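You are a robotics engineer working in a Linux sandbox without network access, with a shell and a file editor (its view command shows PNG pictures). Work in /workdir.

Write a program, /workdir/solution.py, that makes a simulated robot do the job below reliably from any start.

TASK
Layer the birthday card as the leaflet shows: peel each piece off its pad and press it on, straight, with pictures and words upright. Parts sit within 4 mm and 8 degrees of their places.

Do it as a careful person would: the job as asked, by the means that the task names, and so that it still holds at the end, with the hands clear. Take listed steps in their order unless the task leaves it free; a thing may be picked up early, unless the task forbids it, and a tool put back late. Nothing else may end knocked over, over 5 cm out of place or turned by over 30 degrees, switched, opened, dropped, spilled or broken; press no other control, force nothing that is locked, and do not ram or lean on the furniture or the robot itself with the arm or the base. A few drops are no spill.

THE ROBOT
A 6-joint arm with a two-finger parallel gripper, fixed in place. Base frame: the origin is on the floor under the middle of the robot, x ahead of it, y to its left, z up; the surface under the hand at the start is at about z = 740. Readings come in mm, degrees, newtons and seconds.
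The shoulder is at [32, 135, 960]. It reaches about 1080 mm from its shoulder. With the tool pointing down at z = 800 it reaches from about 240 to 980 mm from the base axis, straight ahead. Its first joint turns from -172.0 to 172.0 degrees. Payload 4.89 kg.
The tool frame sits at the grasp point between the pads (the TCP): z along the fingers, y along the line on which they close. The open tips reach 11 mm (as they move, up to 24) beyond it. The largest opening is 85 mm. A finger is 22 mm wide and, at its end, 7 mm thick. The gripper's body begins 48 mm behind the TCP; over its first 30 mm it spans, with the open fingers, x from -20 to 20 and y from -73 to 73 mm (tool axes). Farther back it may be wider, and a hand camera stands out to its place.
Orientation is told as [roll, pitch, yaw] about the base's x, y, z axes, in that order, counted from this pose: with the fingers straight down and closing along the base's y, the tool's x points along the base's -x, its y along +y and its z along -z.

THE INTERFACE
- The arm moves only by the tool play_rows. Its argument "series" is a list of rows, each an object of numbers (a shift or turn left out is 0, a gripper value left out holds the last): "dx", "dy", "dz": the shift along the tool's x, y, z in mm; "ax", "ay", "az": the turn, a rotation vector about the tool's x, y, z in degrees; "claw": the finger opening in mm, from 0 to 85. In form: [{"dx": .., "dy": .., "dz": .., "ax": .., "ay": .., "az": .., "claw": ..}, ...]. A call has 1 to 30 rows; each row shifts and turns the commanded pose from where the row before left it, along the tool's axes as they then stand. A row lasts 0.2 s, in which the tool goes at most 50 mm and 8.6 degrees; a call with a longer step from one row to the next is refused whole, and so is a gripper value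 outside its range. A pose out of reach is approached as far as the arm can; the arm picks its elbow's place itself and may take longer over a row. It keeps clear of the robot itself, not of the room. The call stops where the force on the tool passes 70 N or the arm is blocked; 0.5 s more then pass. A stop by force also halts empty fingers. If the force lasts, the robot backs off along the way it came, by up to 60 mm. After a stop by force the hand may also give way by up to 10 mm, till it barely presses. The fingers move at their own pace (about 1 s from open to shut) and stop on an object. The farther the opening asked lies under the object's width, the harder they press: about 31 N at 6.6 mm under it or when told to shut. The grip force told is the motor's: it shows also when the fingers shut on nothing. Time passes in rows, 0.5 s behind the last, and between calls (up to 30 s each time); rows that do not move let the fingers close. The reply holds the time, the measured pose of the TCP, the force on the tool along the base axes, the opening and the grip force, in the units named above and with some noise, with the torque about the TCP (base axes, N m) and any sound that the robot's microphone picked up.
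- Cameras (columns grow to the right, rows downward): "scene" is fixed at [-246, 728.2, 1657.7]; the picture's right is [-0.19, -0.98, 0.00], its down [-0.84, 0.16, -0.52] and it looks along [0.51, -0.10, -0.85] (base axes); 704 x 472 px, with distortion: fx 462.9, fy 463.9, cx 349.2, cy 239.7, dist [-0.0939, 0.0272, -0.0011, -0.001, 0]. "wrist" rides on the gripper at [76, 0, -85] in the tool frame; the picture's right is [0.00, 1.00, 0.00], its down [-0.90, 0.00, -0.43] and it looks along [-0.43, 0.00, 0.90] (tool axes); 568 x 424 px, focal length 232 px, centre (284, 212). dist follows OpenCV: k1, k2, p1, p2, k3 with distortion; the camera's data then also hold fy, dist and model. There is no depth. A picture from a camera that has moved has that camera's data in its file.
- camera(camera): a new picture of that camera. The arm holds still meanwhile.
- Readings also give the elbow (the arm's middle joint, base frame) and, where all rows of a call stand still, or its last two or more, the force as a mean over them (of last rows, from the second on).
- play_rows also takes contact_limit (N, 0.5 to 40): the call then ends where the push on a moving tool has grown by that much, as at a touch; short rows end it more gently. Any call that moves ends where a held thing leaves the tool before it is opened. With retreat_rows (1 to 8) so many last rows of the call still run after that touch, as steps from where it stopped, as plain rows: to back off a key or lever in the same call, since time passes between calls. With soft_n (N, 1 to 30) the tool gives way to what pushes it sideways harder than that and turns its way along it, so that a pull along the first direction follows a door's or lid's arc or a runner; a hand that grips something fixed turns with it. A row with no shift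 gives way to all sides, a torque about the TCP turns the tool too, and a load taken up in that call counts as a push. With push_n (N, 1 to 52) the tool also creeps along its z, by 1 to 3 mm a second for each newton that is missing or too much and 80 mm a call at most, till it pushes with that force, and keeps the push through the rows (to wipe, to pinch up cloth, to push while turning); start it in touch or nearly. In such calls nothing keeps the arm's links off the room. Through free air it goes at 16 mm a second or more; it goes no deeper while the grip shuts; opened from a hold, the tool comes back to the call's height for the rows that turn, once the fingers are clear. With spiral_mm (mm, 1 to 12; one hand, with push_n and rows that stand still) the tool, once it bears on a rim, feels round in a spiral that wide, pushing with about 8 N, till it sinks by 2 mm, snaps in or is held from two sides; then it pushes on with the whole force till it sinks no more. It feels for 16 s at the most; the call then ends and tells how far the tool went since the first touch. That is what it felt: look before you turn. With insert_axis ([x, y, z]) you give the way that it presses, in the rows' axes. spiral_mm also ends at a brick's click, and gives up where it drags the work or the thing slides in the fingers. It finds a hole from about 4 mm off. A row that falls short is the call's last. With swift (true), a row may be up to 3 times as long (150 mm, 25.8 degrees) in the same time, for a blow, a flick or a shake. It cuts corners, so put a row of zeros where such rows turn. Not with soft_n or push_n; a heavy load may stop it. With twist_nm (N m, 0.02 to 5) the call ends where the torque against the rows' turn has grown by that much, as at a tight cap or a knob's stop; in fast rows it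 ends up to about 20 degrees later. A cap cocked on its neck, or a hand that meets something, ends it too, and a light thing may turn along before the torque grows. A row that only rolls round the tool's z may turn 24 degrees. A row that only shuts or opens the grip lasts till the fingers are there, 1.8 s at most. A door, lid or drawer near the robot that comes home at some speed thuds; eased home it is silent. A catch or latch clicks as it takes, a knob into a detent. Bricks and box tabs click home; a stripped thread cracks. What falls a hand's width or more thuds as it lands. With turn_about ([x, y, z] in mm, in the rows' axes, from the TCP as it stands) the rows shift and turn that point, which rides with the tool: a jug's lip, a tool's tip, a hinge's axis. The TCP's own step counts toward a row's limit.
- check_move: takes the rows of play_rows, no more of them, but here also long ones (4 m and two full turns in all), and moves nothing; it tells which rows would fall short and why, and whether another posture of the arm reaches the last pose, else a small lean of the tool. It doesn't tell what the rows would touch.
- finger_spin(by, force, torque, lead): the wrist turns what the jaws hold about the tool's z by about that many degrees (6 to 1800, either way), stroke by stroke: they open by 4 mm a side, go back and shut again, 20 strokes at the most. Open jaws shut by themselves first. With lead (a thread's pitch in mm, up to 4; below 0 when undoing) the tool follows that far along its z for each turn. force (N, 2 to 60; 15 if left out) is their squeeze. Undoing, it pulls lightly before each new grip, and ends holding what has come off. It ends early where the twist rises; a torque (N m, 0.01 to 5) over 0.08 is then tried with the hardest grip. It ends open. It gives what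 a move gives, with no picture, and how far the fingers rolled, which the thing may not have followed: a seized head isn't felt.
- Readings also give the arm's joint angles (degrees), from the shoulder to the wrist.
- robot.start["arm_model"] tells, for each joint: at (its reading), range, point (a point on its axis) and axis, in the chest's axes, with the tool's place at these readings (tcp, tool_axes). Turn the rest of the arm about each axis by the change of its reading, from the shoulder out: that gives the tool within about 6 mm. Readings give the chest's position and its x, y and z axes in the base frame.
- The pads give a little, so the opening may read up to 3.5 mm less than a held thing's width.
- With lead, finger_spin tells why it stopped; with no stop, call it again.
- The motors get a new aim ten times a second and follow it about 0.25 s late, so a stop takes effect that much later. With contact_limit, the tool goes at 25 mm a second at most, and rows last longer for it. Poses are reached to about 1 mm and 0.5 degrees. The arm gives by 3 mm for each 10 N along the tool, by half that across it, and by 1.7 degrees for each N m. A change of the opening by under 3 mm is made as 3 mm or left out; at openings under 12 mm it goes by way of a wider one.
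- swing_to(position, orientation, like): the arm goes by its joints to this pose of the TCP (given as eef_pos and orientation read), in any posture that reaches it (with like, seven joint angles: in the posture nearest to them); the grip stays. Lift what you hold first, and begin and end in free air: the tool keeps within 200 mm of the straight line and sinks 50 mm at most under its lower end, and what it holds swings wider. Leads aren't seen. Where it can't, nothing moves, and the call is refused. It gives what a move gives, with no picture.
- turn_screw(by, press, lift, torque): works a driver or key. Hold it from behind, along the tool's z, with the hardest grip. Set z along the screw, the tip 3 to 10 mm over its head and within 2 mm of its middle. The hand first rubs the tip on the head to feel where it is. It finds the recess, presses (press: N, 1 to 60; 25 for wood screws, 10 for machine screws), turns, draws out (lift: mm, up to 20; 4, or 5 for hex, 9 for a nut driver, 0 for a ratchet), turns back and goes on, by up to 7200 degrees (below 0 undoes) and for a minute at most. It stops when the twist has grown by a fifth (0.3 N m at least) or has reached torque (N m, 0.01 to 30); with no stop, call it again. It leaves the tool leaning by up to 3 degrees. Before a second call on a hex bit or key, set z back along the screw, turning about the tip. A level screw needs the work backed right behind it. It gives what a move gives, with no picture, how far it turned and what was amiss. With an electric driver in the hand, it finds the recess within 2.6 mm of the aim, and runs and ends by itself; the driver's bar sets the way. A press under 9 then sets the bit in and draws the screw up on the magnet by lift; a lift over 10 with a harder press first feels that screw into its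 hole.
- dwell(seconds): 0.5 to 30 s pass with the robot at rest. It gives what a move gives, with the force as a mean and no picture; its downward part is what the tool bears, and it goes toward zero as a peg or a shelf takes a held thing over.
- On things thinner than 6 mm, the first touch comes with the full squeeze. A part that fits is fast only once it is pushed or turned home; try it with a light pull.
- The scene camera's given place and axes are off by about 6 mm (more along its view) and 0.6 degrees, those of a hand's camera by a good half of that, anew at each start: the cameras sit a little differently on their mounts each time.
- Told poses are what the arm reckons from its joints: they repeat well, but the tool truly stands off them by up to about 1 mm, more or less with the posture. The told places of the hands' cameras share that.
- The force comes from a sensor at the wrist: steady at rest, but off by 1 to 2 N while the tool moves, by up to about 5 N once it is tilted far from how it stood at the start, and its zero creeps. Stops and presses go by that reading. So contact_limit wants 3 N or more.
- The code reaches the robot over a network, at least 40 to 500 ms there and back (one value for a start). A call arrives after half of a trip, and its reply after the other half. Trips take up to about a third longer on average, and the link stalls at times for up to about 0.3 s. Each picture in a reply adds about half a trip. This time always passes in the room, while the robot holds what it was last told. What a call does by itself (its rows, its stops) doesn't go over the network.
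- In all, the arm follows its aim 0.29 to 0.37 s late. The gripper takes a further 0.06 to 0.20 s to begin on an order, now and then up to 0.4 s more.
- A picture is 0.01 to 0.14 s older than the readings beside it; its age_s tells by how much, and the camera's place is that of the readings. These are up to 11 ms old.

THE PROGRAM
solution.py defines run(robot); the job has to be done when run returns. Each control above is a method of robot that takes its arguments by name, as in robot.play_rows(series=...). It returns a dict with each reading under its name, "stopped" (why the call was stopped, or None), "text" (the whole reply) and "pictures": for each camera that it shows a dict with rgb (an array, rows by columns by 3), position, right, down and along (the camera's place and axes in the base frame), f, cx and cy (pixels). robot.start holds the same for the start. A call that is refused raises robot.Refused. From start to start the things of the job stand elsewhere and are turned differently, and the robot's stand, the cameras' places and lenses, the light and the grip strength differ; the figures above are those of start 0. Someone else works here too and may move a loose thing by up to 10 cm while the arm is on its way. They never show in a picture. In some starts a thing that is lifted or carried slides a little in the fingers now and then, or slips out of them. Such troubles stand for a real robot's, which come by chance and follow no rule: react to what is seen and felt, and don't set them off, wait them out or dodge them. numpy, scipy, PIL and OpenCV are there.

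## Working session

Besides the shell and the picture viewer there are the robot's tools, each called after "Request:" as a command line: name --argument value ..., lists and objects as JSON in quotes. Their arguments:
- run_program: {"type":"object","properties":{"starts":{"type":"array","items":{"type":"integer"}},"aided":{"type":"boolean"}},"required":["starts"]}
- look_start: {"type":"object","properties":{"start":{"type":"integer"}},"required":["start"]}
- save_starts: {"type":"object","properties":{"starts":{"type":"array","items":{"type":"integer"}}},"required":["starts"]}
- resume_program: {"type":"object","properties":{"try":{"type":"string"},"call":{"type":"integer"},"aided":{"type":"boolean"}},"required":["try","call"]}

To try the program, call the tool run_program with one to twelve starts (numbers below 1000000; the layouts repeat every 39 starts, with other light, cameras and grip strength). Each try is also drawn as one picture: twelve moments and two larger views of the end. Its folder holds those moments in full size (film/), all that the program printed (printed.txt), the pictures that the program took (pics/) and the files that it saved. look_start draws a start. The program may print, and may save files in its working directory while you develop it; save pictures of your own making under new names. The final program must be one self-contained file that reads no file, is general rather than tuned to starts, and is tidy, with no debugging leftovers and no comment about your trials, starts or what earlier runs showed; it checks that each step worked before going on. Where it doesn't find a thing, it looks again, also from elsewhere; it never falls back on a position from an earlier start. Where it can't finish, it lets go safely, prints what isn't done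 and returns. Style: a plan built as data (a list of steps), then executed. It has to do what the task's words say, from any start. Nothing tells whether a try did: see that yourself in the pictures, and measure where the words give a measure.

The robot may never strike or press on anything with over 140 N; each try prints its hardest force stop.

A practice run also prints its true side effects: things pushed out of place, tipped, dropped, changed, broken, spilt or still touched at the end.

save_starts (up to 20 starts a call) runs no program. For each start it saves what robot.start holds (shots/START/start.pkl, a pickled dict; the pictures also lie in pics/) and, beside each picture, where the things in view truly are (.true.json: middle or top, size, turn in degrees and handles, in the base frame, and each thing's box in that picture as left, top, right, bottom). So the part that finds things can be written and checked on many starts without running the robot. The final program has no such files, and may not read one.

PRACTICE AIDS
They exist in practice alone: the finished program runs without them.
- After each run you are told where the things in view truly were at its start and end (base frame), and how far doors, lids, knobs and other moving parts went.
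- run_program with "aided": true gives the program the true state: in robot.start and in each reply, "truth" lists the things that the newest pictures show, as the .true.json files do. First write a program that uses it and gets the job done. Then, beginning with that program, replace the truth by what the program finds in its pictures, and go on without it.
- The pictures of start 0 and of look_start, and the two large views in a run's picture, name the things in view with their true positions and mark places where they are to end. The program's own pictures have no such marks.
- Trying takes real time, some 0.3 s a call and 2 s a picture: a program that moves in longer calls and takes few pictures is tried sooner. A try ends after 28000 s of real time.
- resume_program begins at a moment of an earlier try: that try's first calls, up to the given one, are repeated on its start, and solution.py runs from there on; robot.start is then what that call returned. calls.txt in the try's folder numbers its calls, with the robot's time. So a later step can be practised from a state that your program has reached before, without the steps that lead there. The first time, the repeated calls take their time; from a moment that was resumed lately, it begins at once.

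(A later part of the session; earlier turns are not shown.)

View /workdir/tmp/a.png

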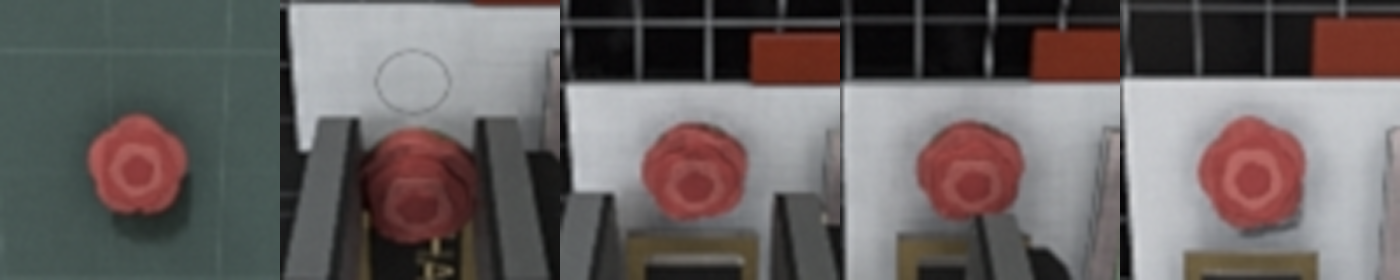

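```bash
cd /workdir && md5sum solution.py && wc -l src/* && cat src/60_job*
```

```text
c95beebdbee334a9be30d4349984b5db  solution.py
   14 src/10_head.py
  108 src/20_kit.py
   74 src/30_geom.py
  271 src/40_see.py
  142 src/50_arm.py
  766 src/60_job.py
   70 src/70_plan.py
   36 src/90_dev.py
   24 src/91_test.py
   42 src/92_inject.py
    6 src/make.sh
 1553 total


# The job.

FOUND, CONFIRMED = 0.5, 0.42
CARRY_HEIGHT = 24.0
LEANS, MAX_ROLL = (0, 8, -8, 16, -16, 24, -24, 32, -32), 20.0
RELEASE_GAP, PRESS_OPENING, PRESS_OFFSET, PUSH_RUN_UP = 5.0, 30.0, 4.0, 15.0
MAX_SHIFT, MAX_TURN, MAX_SLIDE = 3.2, 6.0, 4.5


class Stage(IntEnum):
    LOOSE = 0
    LAID = 1
    PRESSED = 2
    DONE = 3


@dataclass(eq=False)
class Part:
    """One piece: its place on the card, where and which way up it is now, and where its pad stands.

    layers are the parts that go on top of it. It is upset once it has fallen or may have been struck.
    """
    front: Kind
    place: np.ndarray
    layers: tuple = ()
    pose: Pose = None
    face_down: bool = False
    upset: bool = False
    taken_back: bool = False
    pad: Pose = None
    failed_holds: tuple = ()
    stage: Stage = Stage.LOOSE

    @property
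    def riders(self):
        return [other for other in self.layers if other.stage > Stage.LOOSE]

    @property
    def kind(self):
        return self.front.back if self.face_down else self.front

    @property
    def looks(self):
        """Its kind, with the parts that have been laid on it drawn in."""
        marks = tuple((shape + (rider.place - self.place)[:2], colour) for rider in self.riders
                      for shape, colour in ((rider.kind.outline, rider.kind.colour), *rider.kind.marks))
        return replace(self.kind, marks=self.kind.marks + marks) if marks else self.kind

    @property
    def sides(self):
        """The sides to look for: both, if it may have turned over and their colours tell."""
        front, back = self.front, self.front.back
        return [front, back] if self.pad and back and back.colour != front.colour else [self.looks]

    def __str__(self):
        return f"the {self.kind.name} for ({self.place[0]:.0f}, {self.place[1]:.0f})"


@dataclass(frozen=True)
class Hold:
    """The tool's pose in a piece's own frame, the piece's width there and the opening to get at it.

    spare is how much higher the fingertips could be and still grip.
    """
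    at: np.ndarray
    axes: np.ndarray
    width: float
    opening: float
    spare: float

    def tool(self, at, axes):
        return at + axes @ self.at, axes @ self.axes

    def tips(self, at, axes, opening):
        """Points that the fingertips, and the shoulders behind them, sweep as they close on the piece."""
        reach = tip_reach(self.width)
        profile = [(y, reach) for y in np.linspace(self.width / 2 + 1, opening / 2 + FINGER_THICKNESS, 5)]
        profile.append((opening / 2 + FINGER_THICKNESS + 5, reach - 5))
        points = [(x, side * y, z) for side in (-1, 1) for y, z in profile
                  for x in np.linspace(-0.5, 0.5, 5) * (FINGER_WIDTH + 3)]
        tool_at, tool_axes = self.tool(at, axes)
        return tool_at + np.array(points) @ tool_axes.T

    def levelled(self, pose):
        """This hold on a tilted piece, rolled about the lower edge toward level fingertips."""
        cross = np.degrees(np.arcsin((pose.axes @ self.axes)[2, 1]))
        roll = turn(self.axes[:, 0], np.clip(cross, -MAX_ROLL, MAX_ROLL))
        edge = self.at + self.axes @ [0, -np.sign(cross) * self.width / 2, self.at[2]]
        return replace(self, at=edge + roll @ (self.at - edge), axes=roll @ self.axes)


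def holds(kind, leans):
    """Ways to hold a kind of piece, the plainest first. Leaning the tool extends the arm's reach."""
    slides = [side * share for share in (0.15, 0.3, 0.42, 0.52) if share <= kind.leeway for side in (1, -1)]
    spare = kind.depth + (kind.height - 3) / 3
    for lean, slide, room, grip, flip in product(leans, (0, *slides), (12.0, 6.0), kind.grips, (0, 180)):
        ahead = turn(UP, grip.turn)[:, 0]
        axes = turn(UP, grip.turn + flip) @ turn([0, 1, 0], lean) @ FINGERS_DOWN
        slant = FINGER_WIDTH * np.sin(np.radians(abs(lean)))
        tips = ahead * (grip.shift + slide * abs(ahead[:2] @ kind.size))
        tips = tips - (kind.face + kind.depth - 0.4 * slant) * UP
        yield Hold(tips - axes[:, 2] * tip_reach(grip.width), axes, grip.width, grip.width + room,
                   spare - (0.15 if len(kind.outline) == 4 else 0.4) * slant)


class Job:
    """What is known about the kit, and the steps that a plan is made of."""

    def __init__(self, robot):
        self.robot, self.arm = robot, Arm(robot)
        self.parts = [Part(kind, np.array([x, y, level + kind.face])) for kind, x, y, level in LEAFLET]
        for part in self.parts:
            part.layers = tuple(other for other in self.parts
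                                if other.place[2] > part.place[2] and distance(other.place, part.place) < 10)
        self.mount, self.struck = np.zeros(6), set()
        self.card = self.hold = None

    # What lies where.

    def place(self, part):
        return Pose(self.card.world(part.place), self.card.yaw)

    def twins(self, part):
        return [other.pose.at for other in self.parts
                if other is not part and other.front is part.front and other.pose]

    def ground(self, points, part):
        """The height of whatever lies under these points, leaving out one part and its riders."""
        local = self.card.local(points)
        level = np.where(within(local - spatial(BOARD_MIDDLE), BOARD_SIZE), BOARD_TOP, TABLE_TOP)
        level[within(local, PLATE_SIZE)] = PLATE_TOP
        for size in (CARD_SIZE, *STOP_SPANS):
            level[within(local, size)] = 0.0
        level += self.card.at[2]
        for other in self.parts:
            kind, blocks = other.kind, []
            if other.pad:
                blocks.append((other.pad, PAD_SHARE * kind.size, self.card.at[2] + PAD_TOP))
            if other.pose and other not in (part, *part.riders):
                blocks.append((other.pose, kind.size, other.pose.at[2] - kind.face + kind.height))
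            for pose, size, top in blocks:
                level = np.maximum(level, top * within(pose.local(points), size))
        return level

    def resting(self, part, side, pose):
        """The pose of a part, this side up, that has sunk from a pose as low as its ground lets it."""
        points = side.cover()
        ground = self.ground(Pose(pose.at, pose.yaw).world(points), part)
        *rise, level = linprog(UP, -(spatial(points) + UP), -ground, bounds=(None, None)).x
        slope = np.hypot(*rise) + 1e-9
        hinge = turn(UP, pose.yaw - 90) @ spatial(rise) / slope
        tilt = hinge * np.degrees(np.arcsin(min(slope, 0.6)))
        return Pose(np.r_[pose.at[:2], level + side.face], pose.yaw, tuple(tilt))

    def on_card(self, part):
        return within(self.card.local(part.pose.world(part.kind.cover())), CARD_SIZE).any()

    def fits(self, part, pose):
        place = self.place(part)
        return distance(pose.at, place.at) <= MAX_SHIFT and abs(wrap(pose.yaw - place.yaw)) <= MAX_TURN

    def free_pads(self, part, kind=None):
        """The pads with no other part on them, or those of them that are made for one kind."""
        others = [other for other in self.parts if other.pose and other not in (part, *part.riders)]
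        pads = [other.pad for other in self.parts if other.pad and kind in (None, other.front)]
        return [pad for pad in pads
                if all(distance(other.pose.at, pad.at) > other.kind.radius for other in others)]

    def on_pad(self, part):
        return any(distance(part.pose.at, pad.at) < 5 for pad in self.free_pads(part))

    # Moving and looking.

    def wrist_turn(self, axes):
        """How far a tool's axes are turned from the middle of the wrist's range over this board."""
        ahead = -axes[:, 0] @ self.card.axes
        return abs(np.degrees(np.arctan2(ahead[0], ahead[1])))

    def travel(self, at, axes, **options):
        """Goes to a pose above the kit; a long turn passes through the middle of the wrist's range."""
        if self.card and axes[:, 0] @ self.arm.axes[:, 0] < -0.5:
            self.arm.move((at + self.arm.at) / 2, turn(UP, self.card.yaw + 90) @ FINGERS_DOWN, **options)
        self.arm.move(at, axes, rest=1, **options)

    def above(self, at, axes, opening):
        """The point over this one at which the fingertips clear the kit."""
        return np.r_[at[:2], self.card.at[2] + CARRY_HEIGHT + tip_reach(opening) + 40 * abs(axes[2, 1])]

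    def rise(self):
        """Goes straight up until the fingertips clear the kit."""
        clear = self.above(self.arm.at, self.arm.axes, self.arm.reading["opening"])
        if clear[2] > self.arm.at[2] + 1.0:
            self.arm.move(clear, step=5.0, rest=1)

    def view(self, camera="wrist"):
        view = View(self.robot.camera(camera=camera)["pictures"][camera], camera == "wrist")
        if camera == "wrist":
            view.mount = self.mount
        if self.card:
            view.balance(self.card)
        return view

    def look(self, point, yaw, height, claw=None):
        """A wrist picture of a point from this far above it; the tool leans if it is out of reach."""
        sideways = np.cross(point, UP) / np.hypot(*point[:2])
        for lean in (0, 10, 20, 30, 40):
            axes = turn(sideways, lean) @ turn(UP, yaw) @ FINGERS_DOWN
            at = point - axes @ (CAMERA_IN_TOOL + [-0.17 * height, 0, height])
            if self.arm.reaches(at, axes):
                self.travel(at, axes, claw=claw)
                return self.view()
        raise Trouble("the camera can't be brought over it")

    def between_fingers(self, view, part, near, shade):
        """Matches a part that shows between the fingers, which shade it."""
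        view = copy(view)
        view.last_row, view.gain = view.tones.shape[0] - 2, view.gain * shade
        return spot(view, part.looks, near, (20, 20), 25)

    def in_hand(self):
        """Where the held piece is, going by the hold."""
        at, axes = self.arm.measured()
        axes = axes @ self.hold.axes.T
        return Pose(at - axes @ self.hold.at, np.degrees(np.arctan2(axes[1, 0], axes[0, 0])))

    def follow_card(self, view):
        """Updates the card's pose within its play. Returns whether it was there."""
        card = fit_card([view], self.card)
        DEBUG['log']('card', DEBUG['card'], card and self.card.local(card.at))  # DEV
        there = card is not None and distance(card.at, self.card.at) < CARD_PLAY
        if there:
            self.card = card
        return there

    def card_guesses(self):
        """Where the card may be: where it was, then what the cameras show from about the start."""
        yield self.card
        yield find_board(self.view("scene"))
        start = np.r_[self.robot.start["eef_pos"][:2], TABLE_Z + 360]
        for bearing in (0, 25, 50):
            spin = turn(UP, bearing * np.sign(start[0] - start[1]))
            self.travel(spin @ start, spin @ FINGERS_DOWN)
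            yield find_board(self.view("scene"))
            yield find_board(self.view())

    def sightings(self, part, views):
        """The best match of a part in each view, the likeliest first."""
        found = []
        for view, side in product(views, part.sides):
            level = self.card.at[2] + PAD_TOP + part.front.face
            middle = view.points(np.array([[view.picture["cx"], 0.6 * FINGER_ROW]]), level)[0]
            height = view.camera()[0][2] - level
            found.append(spot(view, side, Pose(middle, self.card.yaw),
                              (0.8 * height, 0.48 * height), taken=self.twins(part)))
        DEBUG['log']('sight', part.kind.name, [(s, self.card.local(p.at)[:2], wrap(p.yaw - self.card.yaw)) for s, p in found])  # DEV
        return [pose for score, pose in sorted(found, key=lambda item: -item[0]) if score > 0.3]

    def board_views(self, stations, height):
        return [self.look(self.card.world(np.add(BOARD_MIDDLE, station)), self.card.yaw + 90, height, 85)
                for station in stations]

    def guesses(self, part):
        """Where a part may be: where it was last, then what ever wider searches turn up."""
        if part.pose:
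            yield part.pose
        self.find_card()
        if part.pose:
            yield part.pose
        yield from self.sightings(part, self.board_views([(-230, -10), (0, -10), (230, -10)], 300))
        stations = [(x, y) for y in (-120, 70) for x in (-300, -100, 100, 300)]
        yield from self.sightings(part, self.board_views(stations, 240))[:4]

    # The steps.

    def find_card(self):
        """Finds the board and its card. If they have been moved, all that lies on them went along."""
        for guess in filter(None, self.card_guesses()):
            view = self.look(guess.world([0, 35]), guess.yaw + 90, 380)
            rough = find_board(view)
            if rough and self.card:
                rough = Pose(np.r_[rough.at[:2], self.card.at[2]], rough.yaw)
            card = rough and fit_card([view], rough, (24, 12, 6), (30, 30, 10))
            if card:
                break
        else:
            raise Trouble("the card is nowhere to be seen")
        old, self.card = self.card, card
        if old and (distance(old.at, card.at) > CARD_PLAY or abs(wrap(card.yaw - old.yaw)) > 2):
            for part in self.parts:
                part.pose, part.pad = (
                    pose and Pose(card.world(old.local(pose.at)), pose.yaw + card.yaw - old.yaw)
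                    for pose in (part.pose, part.pad))

    def calibrate(self):
        """Finds how the wrist camera sits, from views of the card and a touch on it."""
        views = [self.look(self.card.world(aim), self.card.yaw + yaw, height) for aim, yaw, height in
                 (((0, 0), 180, 230), ((70, 0), 90, 180), ((-70, 0), 90, 180), ((0, 0), 0, 230))]
        mount_doubts = (10, 10, 20, 1, 1, 0.5)
        card = fit_card(views, self.card, (24, 12, 5, 2), (30, 30, 10, 0.02, *mount_doubts))
        if not card:
            raise Trouble("the views of the card don't agree")
        touch = card.at + tip_reach(30) * UP
        self.travel(touch + 25 * UP, card.axes @ FINGERS_DOWN, claw=30)
        self.arm.move(touch + 15 * UP, step=6.0)
        felt = Pose(card.at + self.arm.feel(touch[2]) * UP, card.yaw)
        self.rise()
        DEBUG['log']('level', card.at, felt.at[2], views[0].mount)  # DEV
        card = fit_card(views, felt, (8, 3, 1.5), (5, 5, 3, 0.02, *mount_doubts))
        if not card:
            raise Trouble("the card's height as felt doesn't agree with its views")
        self.card, self.mount = card, views[0].mount

    def survey(self):
        """Finds the pieces on their pads; of like pieces, the nearest to the card goes first."""
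        views = self.board_views([(230, -10), (0, -10), (-230, -10)], 300)
        for kind in dict.fromkeys(part.kind for part in self.parts):
< truncated lines 333-470 >
...].at) + PUSH_RUN_UP - FINGER_WIDTH / 2
                end = at + far * turn(UP, heading)[:, 0]
                if all(arm.reaches(self.above(point, axes, 0), axes) for point in (at, end)):
                    break
            else:
                return
            self.travel(self.above(at, axes, 0), axes, claw=0)
            if arm.move(at, step=3.0, rest=1, limit=PUSH_FORCE):
                arm.lift(2)
            arm.settle(at)
            arm.move([*end[:2], arm.at[2]], step=2.5, limit=PUSH_FORCE)
            DEBUG['log']('push', self.card.local(path[0].at), path[0].slope, self.card.local(path[-1].at), 'short', arm.measured()[0] - end, np.array(arm.reading['contact_force']) @ self.card.axes)  # DEV
            part.pose, part.failed_holds = path[-1], ()
            arm.move(arm.at - 3 * (end - at) / far, step=2.5)
            self.rise()
            self.locate(part)
            DEBUG['log']('pushed', self.card.local(part.pose.at))  # DEV

    def retrieve(self, part):
        """Puts a part that has strayed back on a pad, from where it can be taken squarely."""
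        pads = self.free_pads(part, part.front)
        if not pads or self.on_pad(part):
            return
        points = part.pose.world(part.kind.cover()) - part.kind.face * UP
        beneath = [other for other in self.parts if other.stage > Stage.LOOSE
                   and np.abs(points[:, 2] - other.pose.at[2]).max() < 1.5
                   and within(other.pose.local(points), other.kind.size).any()]
        other = min(beneath, key=lambda other: distance(other.pose.at, part.pose.at), default=None)
        catch = other and next(iter(self.free_pads(part, MAT)), None)
        edge = other and part.pose.local(other.pose.at)[:2] + [0, other.kind.size[1] / 2]
        self.peel(part)
        if catch:
            self.strip(part, catch, edge)
        self.hover(part, Pose(min((pad.at for pad in pads), key=np.linalg.norm), self.card.yaw))
        self.let_go()
        if catch:
            self.find_card()
        self.locate(part)

    def strip(self, part, pad, edge):
        """Skims the held part over a mat's pad, which catches by this edge whatever sticks under it."""
        arm = self.arm
        self.hover(part, Pose(pad.world([0, -PAD_SHARE * MAT.size[1] / 2 - 12] - edge), pad.yaw))
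        held = self.in_hand()
        lowest = min(held.at[2] - part.kind.face, self.hold.tips(held.at, held.axes, 0)[:, 2].min())
        arm.lift(self.card.at[2] + PAD_TOP + 0.7 - lowest, step=4.0, rest=1)
        arm.move(arm.at + 28 * pad.axes[:, 1], step=2.0, limit=STRIP_FORCE)
        DEBUG['log']('strip')  # DEV
        self.rise()

    def peel(self, part):
        """Takes a part by its edges and lifts it off what it lies on."""
        arm = self.arm
        self.hold = hold = self.choose_hold(part)
        at, axes = hold.tool(part.pose.at, part.pose.axes)
        part.failed_holds += (axes[:, 1],)
        self.travel(self.above(at, axes, hold.width), axes, claw=hold.opening)
        arm.move(at + (part.kind.height + part.kind.depth + 3) * UP, step=8.0)
        if all(arm.move(at, step=2.5, limit=TOUCH_FORCE + 1) for _ in range(2)):
            if arm.measured()[0][2] > at[2] + part.kind.depth + 1.2:
                raise Trouble("a finger came down on something")
        else:
            arm.settle(at)
        arm.shut_on(hold.width)
        if self.on_card(part):
            self.work_loose(part)
        arm.holding = True
        self.rise()
        if not arm.grips():
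            raise Trouble("it stayed behind")
        part.failed_holds = ()

    def work_loose(self, part):
        """Slides a gripped part to where there is most room, since its glue may have taken."""
        arm, pose = self.arm, part.pose
        points = np.r_[pose.world(part.kind.cover()) - part.kind.face * UP,
                       self.hold.tips(pose.at, pose.axes, self.hold.width)]

        def overlap(way):
            return sum(np.maximum(self.ground(points + far * way, part) - points[:, 2] - 1, 0).sum()
                       for far in (4, 8, 12))

        way = min((turn(UP, self.card.yaw + angle)[:, 0] for angle in (90, 270, 0, 180)), key=overlap)
        arm.move(arm.at + 7 * way + 0.4 * UP, step=1.0)
        part.pose = replace(pose, at=pose.at + 7 * way)
        arm.lift(6, step=2.0, rest=1)
        card = fit_card([self.view()], self.card, (8.0, 1.5), (5.0, 5.0, 3.0, 20.0))
        DEBUG['log']('loose', way @ self.card.axes, card and self.card.local(card.at))  # DEV
        if card and card.at[2] > self.card.at[2] + 3:
            arm.lift(-6, step=2.0)
            raise Trouble("it sticks to the card")

    def hover(self, part, pose):
        """Brings the held part over a pose."""
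        at, axes = self.hold.tool(pose.at, pose.axes)
        try:
            self.travel(self.above(at, axes, self.hold.width), axes, step=20.0)
        finally:
            part.pose = self.in_hand()
        if not self.arm.grips():
            raise Trouble("it slipped out of the fingers")

    def turn_up(self, part):
        """Puts a part that lies face down on a free pad, and turns it over from there."""
        for _ in range(6):
            if not part.face_down:
                return
            pad = min(self.free_pads(part), key=lambda pad: distance(self.card.local(pad.at), TURNING_SPOT))
            if distance(part.pose.at, pad.at) < 4:
                self.tip_over(part)
            else:
                self.peel(part)
                self.hover(part, Pose(pad.at, self.card.yaw - part.kind.grips[0].turn))
                self.let_go()
            self.locate(part)
        raise Trouble("it keeps landing face down")

    def tip_over(self, part):
        """Grips a part leaning one way, and lets it go over bare board leaning far the other way."""
        arm, width = self.arm, part.kind.grips[0].width

        def leaning(middle, lean):
            """The tool's pose with this point just inside the fingertips' corner."""
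            axes = turn(UP, self.card.yaw + 180) @ FINGERS_DOWN @ turn([0, 1, 0], lean)
            return middle - axes @ [5 - FINGER_WIDTH / 2, 0, tip_reach(width) - 5], axes

        at, axes = leaning(np.r_[part.pose.at[:2], self.card.at[2] + PAD_TOP + 6.7], -42)
        self.travel(*leaning(part.pose.at + 80 * UP, 0), claw=width + 10)
        arm.move(at + 25 * UP, axes, rest=1)
        arm.move(at, step=3.0, limit=2 * TOUCH_FORCE)
        arm.settle(at)
        arm.shut_on(width)
        arm.holding = True
        arm.lift(50, step=8.0)
        at, axes = leaning(self.card.world([*BARE_SPOT, BOARD_TOP + 20]), 75)
        part.pose, part.face_down = Pose(self.card.world(BARE_SPOT), part.pose.yaw), False
        try:
            arm.move(at + 50 * UP, axes, rest=1)
            arm.move(at, step=3.0, limit=TOUCH_FORCE + 1)
            DEBUG['log']('tip', arm.measured()[0] - at)  # DEV
        finally:
            arm.holding = False
            arm.claw(width + 10)
            arm.lift(60, step=10.0)
            arm.move(*leaning(part.pose.at + 100 * UP, 0))

    def carry(self, part):
        """Brings the held part over its place. Takes it back if it has slid or the card has gone."""
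        source = part.pose
        self.hover(part, self.place(part))
        view = self.view()
        card_there = self.follow_card(view)
        if card_there and (not self.has_slid(view, part) or part.taken_back):
            return
        part.taken_back = True
        self.hover(part, source)
        self.let_go()
        self.over_card(part)
        raise Trouble("it slid in the fingers" if card_there else "the card wasn't where it had been")

    def has_slid(self, view, part):
        """Whether the held part shows clearly shifted or turned between the fingers."""
        score, pose = self.between_fingers(view, part, part.pose, 0.68)
        DEBUG['seen']('hand', self, part, score, pose)  # DEV
        slide = (pose.at - part.pose.at) @ np.cross(UP, self.arm.axes[:, 1])
        twist = wrap(pose.yaw - part.pose.yaw)
        return score > CONFIRMED and (abs(slide) > MAX_SLIDE or abs(twist) > MAX_TURN)

    def lower(self, part):
        """Sinks until the part or the fingertips touch down."""
        arm, hold, place = self.arm, self.hold, self.place(part)
        at, axes = hold.tool(place.at, place.axes)
        tips = hold.tips(place.at, place.axes, hold.width)
        at = at + max(0.0, (self.ground(tips, part) - tips[:, 2]).max()) * UP
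        if distance(at, arm.at) > 3:
            self.travel(self.above(at, axes, hold.width), axes)
        part.pose = place
        arm.move(at + 5 * UP, axes, step=5.0, rest=1)
        arm.settle(np.r_[at[:2], arm.measured()[0][2]])
        arm.feel(at[2])
        DEBUG['log']('lower', arm.measured()[0] - at)  # DEV
        if not arm.grips():
            raise Trouble("it slipped out of the fingers")

    def release(self, part):
        """Lets go, backs off and looks that the part lies in its place, not on a finger."""
        arm, hold, down = self.arm, self.hold, self.arm.measured()[0]
        arm.holding, part.stage = False, Stage.LAID
        for _ in range(5):
            arm.claw(hold.width + RELEASE_GAP)
            self.rise()
            view = self.view()
            self.follow_card(view)
            score, pose = self.between_fingers(view, part, self.place(part), 0.85)
            DEBUG['seen']('laid', self, part, score, pose)  # DEV
            if score > CONFIRMED and self.fits(part, pose):
                part.pose = pose
                return
            held_score, held = self.between_fingers(view, part, self.in_hand(), 0.68)
            if held_score < max(score, 0.35) or distance(held.at, self.in_hand().at) > 7:
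                if self.in_place(part):
                    return
                raise Trouble("it doesn't lie in its place")
            DEBUG['log']('CLING', held_score)  # DEV
            arm.move(down + UP, step=4.0)
            arm.claw(hold.width - SQUEEZE)
        raise Trouble("it clings to a finger")

    def inspect(self, part):
        """Looks that an upset part is in its place, face up. If its sides look alike, its height tells."""
        if part.upset and not self.in_place(part):
            raise Trouble("it doesn't lie in its place")
        if not (part.upset and part.front.back and len(part.sides) == 1):
            return
        foot = Pose(self.card.world(part.place[:2]), self.card.yaw)
        views = [self.look(foot.world([x, 0]), foot.yaw + 90, 170, 70) for x in (-90, 90)]
        card = fit_card(views, self.card, doubts=(5.0, 5.0, 3.0, 5.0)) or self.card
        height = bulk_level(views, part.kind, foot) - card.at[2]
        DEBUG['log']('bulk', height, card.at[2] - self.card.at[2]); DEBUG['seen']('insp', self, part, 0, foot)  # DEV
        part.face_down = height > 0.53 * part.kind.height
        if part.face_down:
            raise Trouble("it lies face down")

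    def fingertip_on(self, part):
        """The tool's pose with one fingertip on a part, and room for the other."""
        top = part.pose.at + (part.kind.height - part.kind.face) * UP

        def crowding(choice):
            axes, span = choice
            points = top + span + spatial(lattice(12, 8, 4)) @ axes.T
            return max(-3.0, self.ground(points, part).max() - top[2])

        turns = [turn(UP, self.card.yaw + yaw) @ FINGERS_DOWN for yaw in (0, 90)]
        axes, span = min(((axes, side * (PRESS_OPENING + FINGER_THICKNESS) * axes[:, 1])
                          for axes in turns for side in (1, -1)), key=crowding)
        return top + span / 2 + tip_reach(PRESS_OPENING) * UP, axes

    def press(self, part):
        """Presses the top of a stack with a fingertip, until it stays put as the finger leaves it."""
        if part.riders:
            return
        for _ in range(6):
            at, axes = self.fingertip_on(part)
            at = at - PRESS_OFFSET * axes[:, 0]
            self.travel(self.above(at, axes, PRESS_OPENING), axes, claw=PRESS_OPENING)
            touch = self.arm.press(at)
            self.rise()
            view = self.view()
            self.follow_card(view)
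            score, pose = self.between_fingers(view, part, part.pose, 0.9)
            DEBUG['seen']('pressed', self, part, score, pose)  # DEV
            shift = distance(pose.at, part.pose.at) if score > CONFIRMED else np.inf
            if shift < 1.8 or view.washes_out(part.kind):
                return
            DEBUG['log']('MOVED', shift, score)  # DEV
            if shift < 5:
                part.pose = pose
            else:
                self.arm.rub(touch)
        raise Trouble("it doesn't stay down")

    def over_card(self, part):
        """A view of a part's place with an end of the card; the card is sought anew if it is gone."""
        x, y, level = part.place
        for height in (max(150, 3.3 * part.kind.radius), 230):
            aim = [x or min(0.0, 0.46 * height - 98), y, level]
            view = self.look(self.card.world(aim), self.card.yaw + part.kind.grips[0].turn, height, 70)
            if self.follow_card(view):
                return view
            self.find_card()
        raise Trouble("the card's edges don't show")

    def in_place(self, part):
        """Looks from above whether a part lies in its place."""
        kind, view = part.looks, self.over_card(part)
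        score, pose = spot(view, kind, self.place(part), (20, 20), taken=self.twins(part))
        DEBUG['seen']('check', self, part, score, pose)  # DEV
        if score > CONFIRMED and self.fits(part, pose):
            part.pose = pose
            return True
        return view.washes_out(kind)

    def confirm(self, part):
        """Looks that a part still lies in its place after the press."""
        if not self.in_place(part):
            raise Trouble("it doesn't lie in its place")
        self.reopen()
        part.stage = Stage.PRESSED

    def review(self, part):
        """Takes a last look at the top of a stack; if it has shifted, the stack is gone through again."""
        part.stage = Stage.DONE
        if not part.layers and not self.in_place(part):
            self.struck |= {other for other in self.parts if part in (other, *other.layers)}
            self.reopen()

    def let_go(self):
        """Sets down what the fingers may hold and lifts them clear of the kit."""
        arm, raised = self.arm, self.arm.holding
        arm.holding = False
        if arm.grips():
            if raised:
                arm.feel(self.card.at[2] + TABLE_TOP + tip_reach(arm.reading["opening"]))
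            arm.claw(min(85.0, arm.reading["opening"] + RELEASE_GAP + 2))
        if self.card:
            self.rise()

    def withdraw(self):
        """Brings the empty hand high over the card's middle."""
        self.let_go()
        self.arm.move([*(self.card or self.arm).at[:2], max(self.arm.at[2], TABLE_Z + 220)])
```

```bash
cd /workdir && cat src/10_head* src/20_kit* src/70_plan* src/make.sh; cat tmp/ed.py
```

```text
"""Layers the birthday card: peels each piece off its pad, lays it in its place and presses it on."""
from collections import Counter
from collections.abc import Callable
from copy import copy
from dataclasses import dataclass, replace
from enum import IntEnum
from functools import cached_property
from itertools import product

import cv2
import numpy as np
from scipy.optimize import least_squares, linprog
from scipy.spatial.transform import Rotation
DEBUG = {'log': lambda *a: None, 'seen': lambda *a: None, 'step': lambda *a: None}  # DEV

# The kit. Lengths are in mm; x runs to the card's right and y to its top.

TABLE_Z = 740.0
CARD_SIZE, PLATE_SIZE, BOARD_SIZE = (178.0, 127.0), (226.0, 175.0), (784.0, 314.0)
BOARD_MIDDLE = (0.0, 55.0)
STOP_SPANS = ((200.0, 60.0), (60.0, 149.0))
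# Levels, counted from the card's face.
PAD_TOP, PLATE_TOP, BOARD_TOP, TABLE_TOP = 3.0, -2.0, -6.0, -21.0
PAD_SHARE, CARD_PLAY = 0.6, 3.0
# A leaning hand has room to pick up near the first of these places and to let go at the second.
TURNING_SPOT, BARE_SPOT = (175.0, 0.0), (340.0, 35.0)

WHITE, BLACK, TABLE_GREY, BOARD_GREEN = (200, 198, 195), (32, 32, 32), (175, 175, 175), (72, 90, 84)


def box(width, height, x=0.0, y=0.0):
    return np.array([(1, 1), (-1, 1), (-1, -1), (1, -1)]) * [width / 2, height / 2] + [x, y]


def disc(radius, x=0.0, y=0.0):
    angles = np.radians(np.arange(0, 360, 15))
    return radius * np.c_[np.cos(angles), np.sin(angles)] + [x, y]


def mirrored(right_half):
    return np.r_[right_half, np.multiply(right_half, [-1, 1])[::-1]]


@dataclass(frozen=True)
class Grip:
    """Fingers closing along a piece's y, turned by turn; shift moves them along their width."""
    turn: float
    width: float
    shift: float = 0.0


@dataclass(frozen=True, eq=False)
class Kind:
    """How a piece looks from above and how it is handled.

    marks: patches of other colours, each an outline and a colour.
    fill: the share of the outline's size that the colour fills; the rest is a border.
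    face: how high the outline lies above the underside.
    depth: how far the fingertips go below the underside.
    leeway: the share of its size by which a grip may be off-centre. The first grip is preferred.
    back: the same piece lying face down.
    """
    name: str
    outline: np.ndarray
    colour: tuple
    grips: tuple
    marks: tuple = ()
    fill: float = 1.0
    symmetry: float = 360.0
    height: float = 4.0
    face: float = 4.0
    depth: float = 2.5
    leeway: float = 0.52
    back: "Kind" = None

    @property
    def size(self):
        return np.ptp(self.outline, axis=0)

    @property
    def radius(self):
        return np.linalg.norm(self.outline, axis=1).max()

    def cover(self):
        """Points all over the piece."""
        return np.concatenate([share * rim(self.outline, 80)[0] for share in np.linspace(0, 0.96, 9)])


WINGS = mirrored([(0.5, -6), (2.5, -10.5), (5, -12.7), (8.3, -13), (11.8, -11), (13, -6.4), (12, -1),
                  (15, 4), (16.2, 9.3), (15.3, 12.2), (12.3, 13), (6.8, 10.8), (0.5, 4)])
MUG_OUTLINE = np.array([(-10.6, -18.7), (-2.5, -19.6), (7, -18.5), (10, -13), (17.5, -8), (20.2, -2),
                        (18.7, 4.4), (13.7, 6.6), (10.6, 12), (9.4, 18.5), (-3, 19.6), (-14.4, 17.2),
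                        (-20.2, 13.5), (-17.5, 7), (-19, 2), (-14.4, -3.8)])
CUP = np.array([(-12.7, -1), (-10, -17.7), (5.6, -17.5), (6.5, 0.6)])

MAT = Kind("floral mat", box(50, 56), (191, 187, 185), (Grip(0, 56), Grip(90, 50)), symmetry=180)
TILE = Kind("dandelion tile", box(42, 48), (130, 153, 129), (Grip(0, 48), Grip(90, 42)),
            marks=((disc(9, 6.5, 12.5), (137, 139, 102)), (disc(7, -10, 3.7), (137, 139, 102))))
PURPLE = Kind("purple butterfly", WINGS, (131, 109, 144), (Grip(0, 26), Grip(90, 32, 3)),
              fill=0.92, leeway=0.15)
YELLOW = replace(PURPLE, name="yellow butterfly", colour=(180, 162, 68))
MUG = Kind("mug", MUG_OUTLINE, (187, 189, 186), (Grip(0, 39), Grip(90, 39)),
           marks=((CUP, (33, 30, 24)), (box(18, 8, 0, 5), (190, 165, 158))), depth=4.6, leeway=0.15)
FOIL = Kind("foil strip", box(116, 26), (134, 121, 83), (Grip(0, 26),), symmetry=180)
WORDS = Kind("sentiment strip", box(108, 19), (37, 37, 36), (Grip(0, 19),),
             marks=((box(84, 7, 0, 3.8), (76, 72, 56)),))
LOOPS = mirrored([(3.5, -4.3), (16, -7.7), (19.3, -6.5), (19.3, 6.5), (16, 7.7), (3.5, 4.3)])
BOW_BACK = Kind("bow", LOOPS, (55, 109, 105), (Grip(90, 39, 2.5), Grip(0, 13)),
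                symmetry=180, height=7.5, face=6.0, depth=1.0, leeway=0.3)
BOW = replace(BOW_BACK, face=4.5, back=BOW_BACK)
ROSE_BACK = Kind("rose", disc(9.2), (88, 114, 78), tuple(Grip(turn, 19.5) for turn in (0, 90, 45, 135)),
                 symmetry=0, height=9.0, face=9.0, depth=1.0, leeway=0.42)
ROSE = replace(ROSE_BACK, outline=disc(9.5), colour=(145, 72, 67), face=4.0, back=ROSE_BACK)

# The leaflet's steps: the piece, the middle of its place on the card and the level it lies on.
LEAFLET = [
    (MAT, 56, 12, 0), (MAT, 0, 12, 0), (MAT, -56, 12, 0),
    (TILE, 56, 12, 4), (TILE, 0, 12, 4), (TILE, -56, 12, 4),
    (PURPLE, -56, 6, 8), (MUG, 0, 12, 8), (YELLOW, 56, 6, 8),
    (FOIL, 0, -41, 0), (WORDS, 0, -41, 4),
    (BOW, 0, 52, 0), (ROSE, -73, -41, 0), (ROSE, 73, -41, 0),
]


# The plan.

TRIES = 6


@dataclass(frozen=True)
class Step:
    """An action of the job; one on a part is due until the part is at the stage that it serves."""
    action: Callable
    part: Part = None
    serves: Stage = None

    @property
    def due(self):
        return self.part is not None and self.part.stage < self.serves


def make_plan(job):
    laying = (Job.locate, Job.push_clear, Job.turn_up, Job.retrieve,
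              Job.peel, Job.carry, Job.lower, Job.release)
    fixing = (Job.inspect, Job.press, Job.confirm)
    plan = [Step(Job.find_card), Step(Job.calibrate), Step(Job.survey)]
    for part in job.parts:
        plan += [Step(action, part, Stage.LAID) for action in laying]
        plan += [Step(action, part, Stage.PRESSED) for action in fixing]
    return plan + [Step(Job.review, part, Stage.DONE) for part in job.parts]


def first_due(plan):
    return next((index for index, step in enumerate(plan) if step.due), len(plan))


def successor(plan, index):
    """The step after this one, or the first that is due if that serves another part or stage."""
    step, first = plan[index], first_due(plan)
    under_way = first <= index and (plan[first].part, plan[first].serves) == (step.part, step.serves)
    return index + 1 if under_way or not step.part else first


def execute(job, plan):
    """Takes the steps in order. A part whose step fails is begun again, a few times at the most."""
    index, failures = 0, Counter()
    while index < len(plan) and TRIES not in failures.values():
        step, part = plan[index], plan[index].part
        try:
            DEBUG['step'](job, step)  # DEV
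            step.action(job, *([part] if part else []))
            index = successor(plan, index)
        except (Trouble, job.robot.Refused) as trouble:
            print(f"{step.action.__name__} failed on {part or 'the kit'}: {trouble}")
            DEBUG['log']('fail', trouble)  # DEV
            failures[part] += 1
            if part:
                part.stage = Stage.LOOSE
            job.let_go()
            index = first_due(plan) if part else 0


def run(robot):
    job = Job(robot)
    DEBUG['job'] = job  # DEV
    try:
        execute(job, make_plan(job))
        job.withdraw()
    except (Trouble, robot.Refused) as trouble:
        print(f"The hand could not get clear: {trouble}")
    left = [str(part) for part in job.parts if part.stage < Stage.PRESSED]
    print("Not done: " + "; ".join(left) if left else "The card is finished.")
#!/bin/bash
# make.sh dev -> solution.py with DEV lines and hooks; make.sh final -> clean solution.py; always tmp/sol.py (dev)
cd /workdir
cat src/[1-8]*.py > tmp/sol.py
if [ "$1" = dev ]; then cat src/[1-9]*.py > solution.py; fi
if [ "$1" = final ]; then cat src/[1-8]*.py | grep -v '# DEV$' > solution.py; fi
A, J, S, K, PL = 'src/50_arm.py', 'src/60_job.py', 'src/40_see.py', 'src/20_kit.py', 'src/70_plan.py'
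def sub(path, old, new):
    s = open(path).read(); assert s.count(old) == 1, (path, old, s.count(old)); open(path, 'w').write(s.replace(old, new))
def between(path, a, b, new):
    s = open(path).read(); i = s.index(a); j = s.index(b, i); open(path, 'w').write(s[:i] + new + s[j:])
```

```bash
cd /workdir && sed -n 312,462p src/60_job.py
```

```text
            raise Trouble("the card's height as felt doesn't agree with its views")
        self.card, self.mount = card, views[0].mount

    def survey(self):
        """Finds the pieces on their pads; of like pieces, the nearest to the card goes first."""
        views = self.board_views([(230, -10), (0, -10), (-230, -10)], 300)
        for kind in dict.fromkeys(part.kind for part in self.parts):
            parts = [part for part in self.parts if part.kind is kind]
            for part in parts:
                part.pose = next(iter(self.sightings(part, views)), None)
            poses = sorted((part.pose for part in parts),
                           key=lambda pose: distance(pose.at, self.card.at) if pose else np.inf)
            for part, pose in zip(parts, poses):
                part.pose = part.pad = pose

    def locate(self, part):
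        """Finds a part in a picture taken from straight above it."""
        first = part.kind.grips[0].turn
        for guess in self.guesses(part):
            for yaw in (first, 90 - first):
                guess = self.resting(part, part.kind, guess)
                aim = np.clip(self.card.local(guess.at), (-350, -130, 0), (350, 170, 20))
                view = self.look(self.card.world(aim), self.card.yaw + yaw, 170, 70)
                found = {side: self.make_out(view, part, side, guess) for side in part.sides}
                side = max(found, key=lambda side: found[side][0])
                score, pose = found[side]
                DEBUG['seen']('locate' + '_back' * (side is part.front.back), self, part, score, pose)  # DEV
                if score < CONFIRMED:
                    break
                if score > FOUND and distance(pose.at, guess.at) < 15:
                    part.face_down = side is part.front.back
                    return self.note(part, pose)
                guess = pose
        raise Trouble("it is nowhere to be seen")

    def make_out(self, view, part, side, guess):
        """Matches a part's side near a guess, and again at the height and tilt that it must have there."""
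        taken = self.twins(part)
        score, pose = spot(view, side, Pose(guess.at, guess.yaw), (70, 70), taken=taken)
        for _ in range(3):
            rest = self.resting(part, side, pose)
            if np.allclose(rest.at, pose.at, atol=0.7) and np.allclose(rest.tilt, pose.tilt, atol=3):
                break
            at = view.points(view.pixels(pose.at[None]), rest.at[2])[0]
            score, pose = spot(view, side, replace(rest, at=at), (9, 9), taken=taken)
        if side is ROSE and pose.slope < 3:
            pose = Pose(pose.at, self.card.yaw + petal_turn(view, Pose(pose.at, self.card.yaw)))
        return score, pose

    def note(self, part, pose):
        """Records where a part lies, and which parts on the card it may have struck."""
        if not part.pose or distance(pose.at, part.pose.at) > 3:
            part.failed_holds = ()
        part.pose = pose
        part.upset = part.upset or not part.pad or distance(pose.at, part.pad.at) > 4
        if not part.upset:
            part.pad = pose
        if not self.on_card(part):
            return self.reopen()
        self.over_card(part)
        if abs(pose.at[2] - self.place(part).at[2]) < 1 and not part.face_down and self.fits(part, pose):
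            part.stage = Stage.LAID
        points = pose.world(part.kind.cover())
        for other in self.parts:
            if other.stage > Stage.LAID and within(other.pose.local(points), other.kind.size + 40).any():
                self.struck |= {other, *other.riders}

    def reopen(self):
        """Has the parts that may have been struck looked at and pressed again."""
        while self.struck:
            part = self.struck.pop()
            part.stage, part.upset = min(part.stage, Stage.LAID), True

    def grasps(self, part, pose, leans=(0,)):
        """The holds on a part at this pose, as deep as the ground lets them; a stray gets extra depth."""
        failed = part.failed_holds if pose is part.pose else ()
        extra = 0.0 if self.on_pad(part) else 2.5
        square = [hold for hold in holds(part.kind, leans)
                  if max(self.wrist_turn(frame.axes @ hold.axes) for frame in (pose, self.card)) < 115]
        for hold in square + [hold.levelled(pose) for hold in square if pose.slope > 3]:
            tips, closing = hold.tips(pose.at, pose.axes, hold.opening), pose.axes @ hold.axes[:, 1]
            lack = max(-extra, (self.ground(tips, part) - tips[:, 2]).max())
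            doubt = min(1.3, np.degrees(np.arcsin(abs(closing[2]))) / 8)
            doubt += 2 * sum(abs(closing @ way) > 0.9 for way in failed)
            yield replace(hold, at=hold.at + lack * pose.axes[2], spare=hold.spare - lack - doubt)

    def choose_hold(self, part):
        """The plainest hold in reach that is deep enough, else the deepest."""
        pose, refused = part.pose, []
        enough = min(1.0, 0.2 + pose.slope / 8)
        for hold in sorted(self.grasps(part, pose, LEANS), key=lambda hold: -min(hold.spare, enough)):
            at, axes = hold.tool(pose.at, pose.axes)
            if hold.spare < -1.5 - 2 * len(part.failed_holds):
                break
            if not any(np.allclose(axes, other) for other in refused):
                if self.arm.reaches(self.above(at, axes, hold.width), axes):
                    DEBUG['log']('hold', (hold.spare, hold.at, hold.width, hold.opening), 'tilt', pose.slope)  # DEV
                    return hold
                refused.append(axes)
        raise Trouble("the fingers can't get at it")

    def handy(self, part, pose):
        return any(hold.spare >= 0 for hold in self.grasps(part, pose))

    def way_out(self, part, angle):
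        """The poses of a part that slides straight on until it is handy or lies much flatter, or None."""
        kind, start = part.kind, part.pose
        underside = spatial(kind.cover() * (1 - 5 / kind.size)) - kind.face * UP
        step, path, easy = 4 * turn(UP, start.yaw + angle)[:, 0], [start], 0
        while easy < 2:
            pose = replace(path[-1], at=path[-1].at + step)
            points = pose.world(underside) + step / 2
            if len(path) > 26 or (self.ground(points, part) - points[:, 2]).max() > 1.2:
                return None
            path.append(min(pose, self.resting(part, kind, pose), key=lambda pose: pose.at[2]))
            easy = easy + 1 if path[-1].slope < start.slope - 12 or self.handy(part, path[-1]) else 0
        return path

    def pushes(self, part):
        """Ways out that shut fingers can push a part along: the path, the tips' start and their heading."""
        kind = part.kind
        for angle in (0, 90, 180, 270):
            length, width = np.roll(kind.size, angle // 90)
            topples = abs((part.pose.axes @ turn(UP, angle))[2, 0]) > 0.57
            path, heading = not topples and self.way_out(part, angle), part.pose.yaw + angle
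            for aside, side in product(np.arange(0, max(10, 0.3 * width), 2), (1, -1)) if path else ():
                rear = turn(UP, angle) @ [-length / 2, side * aside, 0.7 * (kind.height - kind.face)]
                start = Pose(Pose(part.pose.world(rear), heading).world([-PUSH_RUN_UP, 0]), heading)
                sole = start.world(lattice(12, 8, 4))
                level = max(self.ground(sole + pose.at - part.pose.at, part).max() for pose in path) + 0.9
                if all(pose.world(rear)[2] > level + 1.8 for pose in path[:-2]):
                    yield path, np.r_[start.at[:2], level], heading
                    break

    def push_clear(self, part):
        """Pushes a part that lies awkwardly by its edge to where the fingers can get at it."""
        arm = self.arm
        for _ in range(3):
            if self.handy(part, part.pose):
                return
            for path, start, heading in sorted(self.pushes(part), key=lambda push: len(push[0])):
                turns = [turn(UP, heading + flip) @ FINGERS_DOWN for flip in (0, 180)]
                axes = min(turns, key=self.wrist_turn)
                at = start + tip_reach(0) * UP
                far = distance(path[0].at, path[-1].at) + PUSH_RUN_UP - FINGER_WIDTH / 2
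                end = at + far * turn(UP, heading)[:, 0]
                if all(arm.reaches(self.above(point, axes, 0), axes) for point in (at, end)):
                    break
            else:
                return
            self.travel(self.above(at, axes, 0), axes, claw=0)
```

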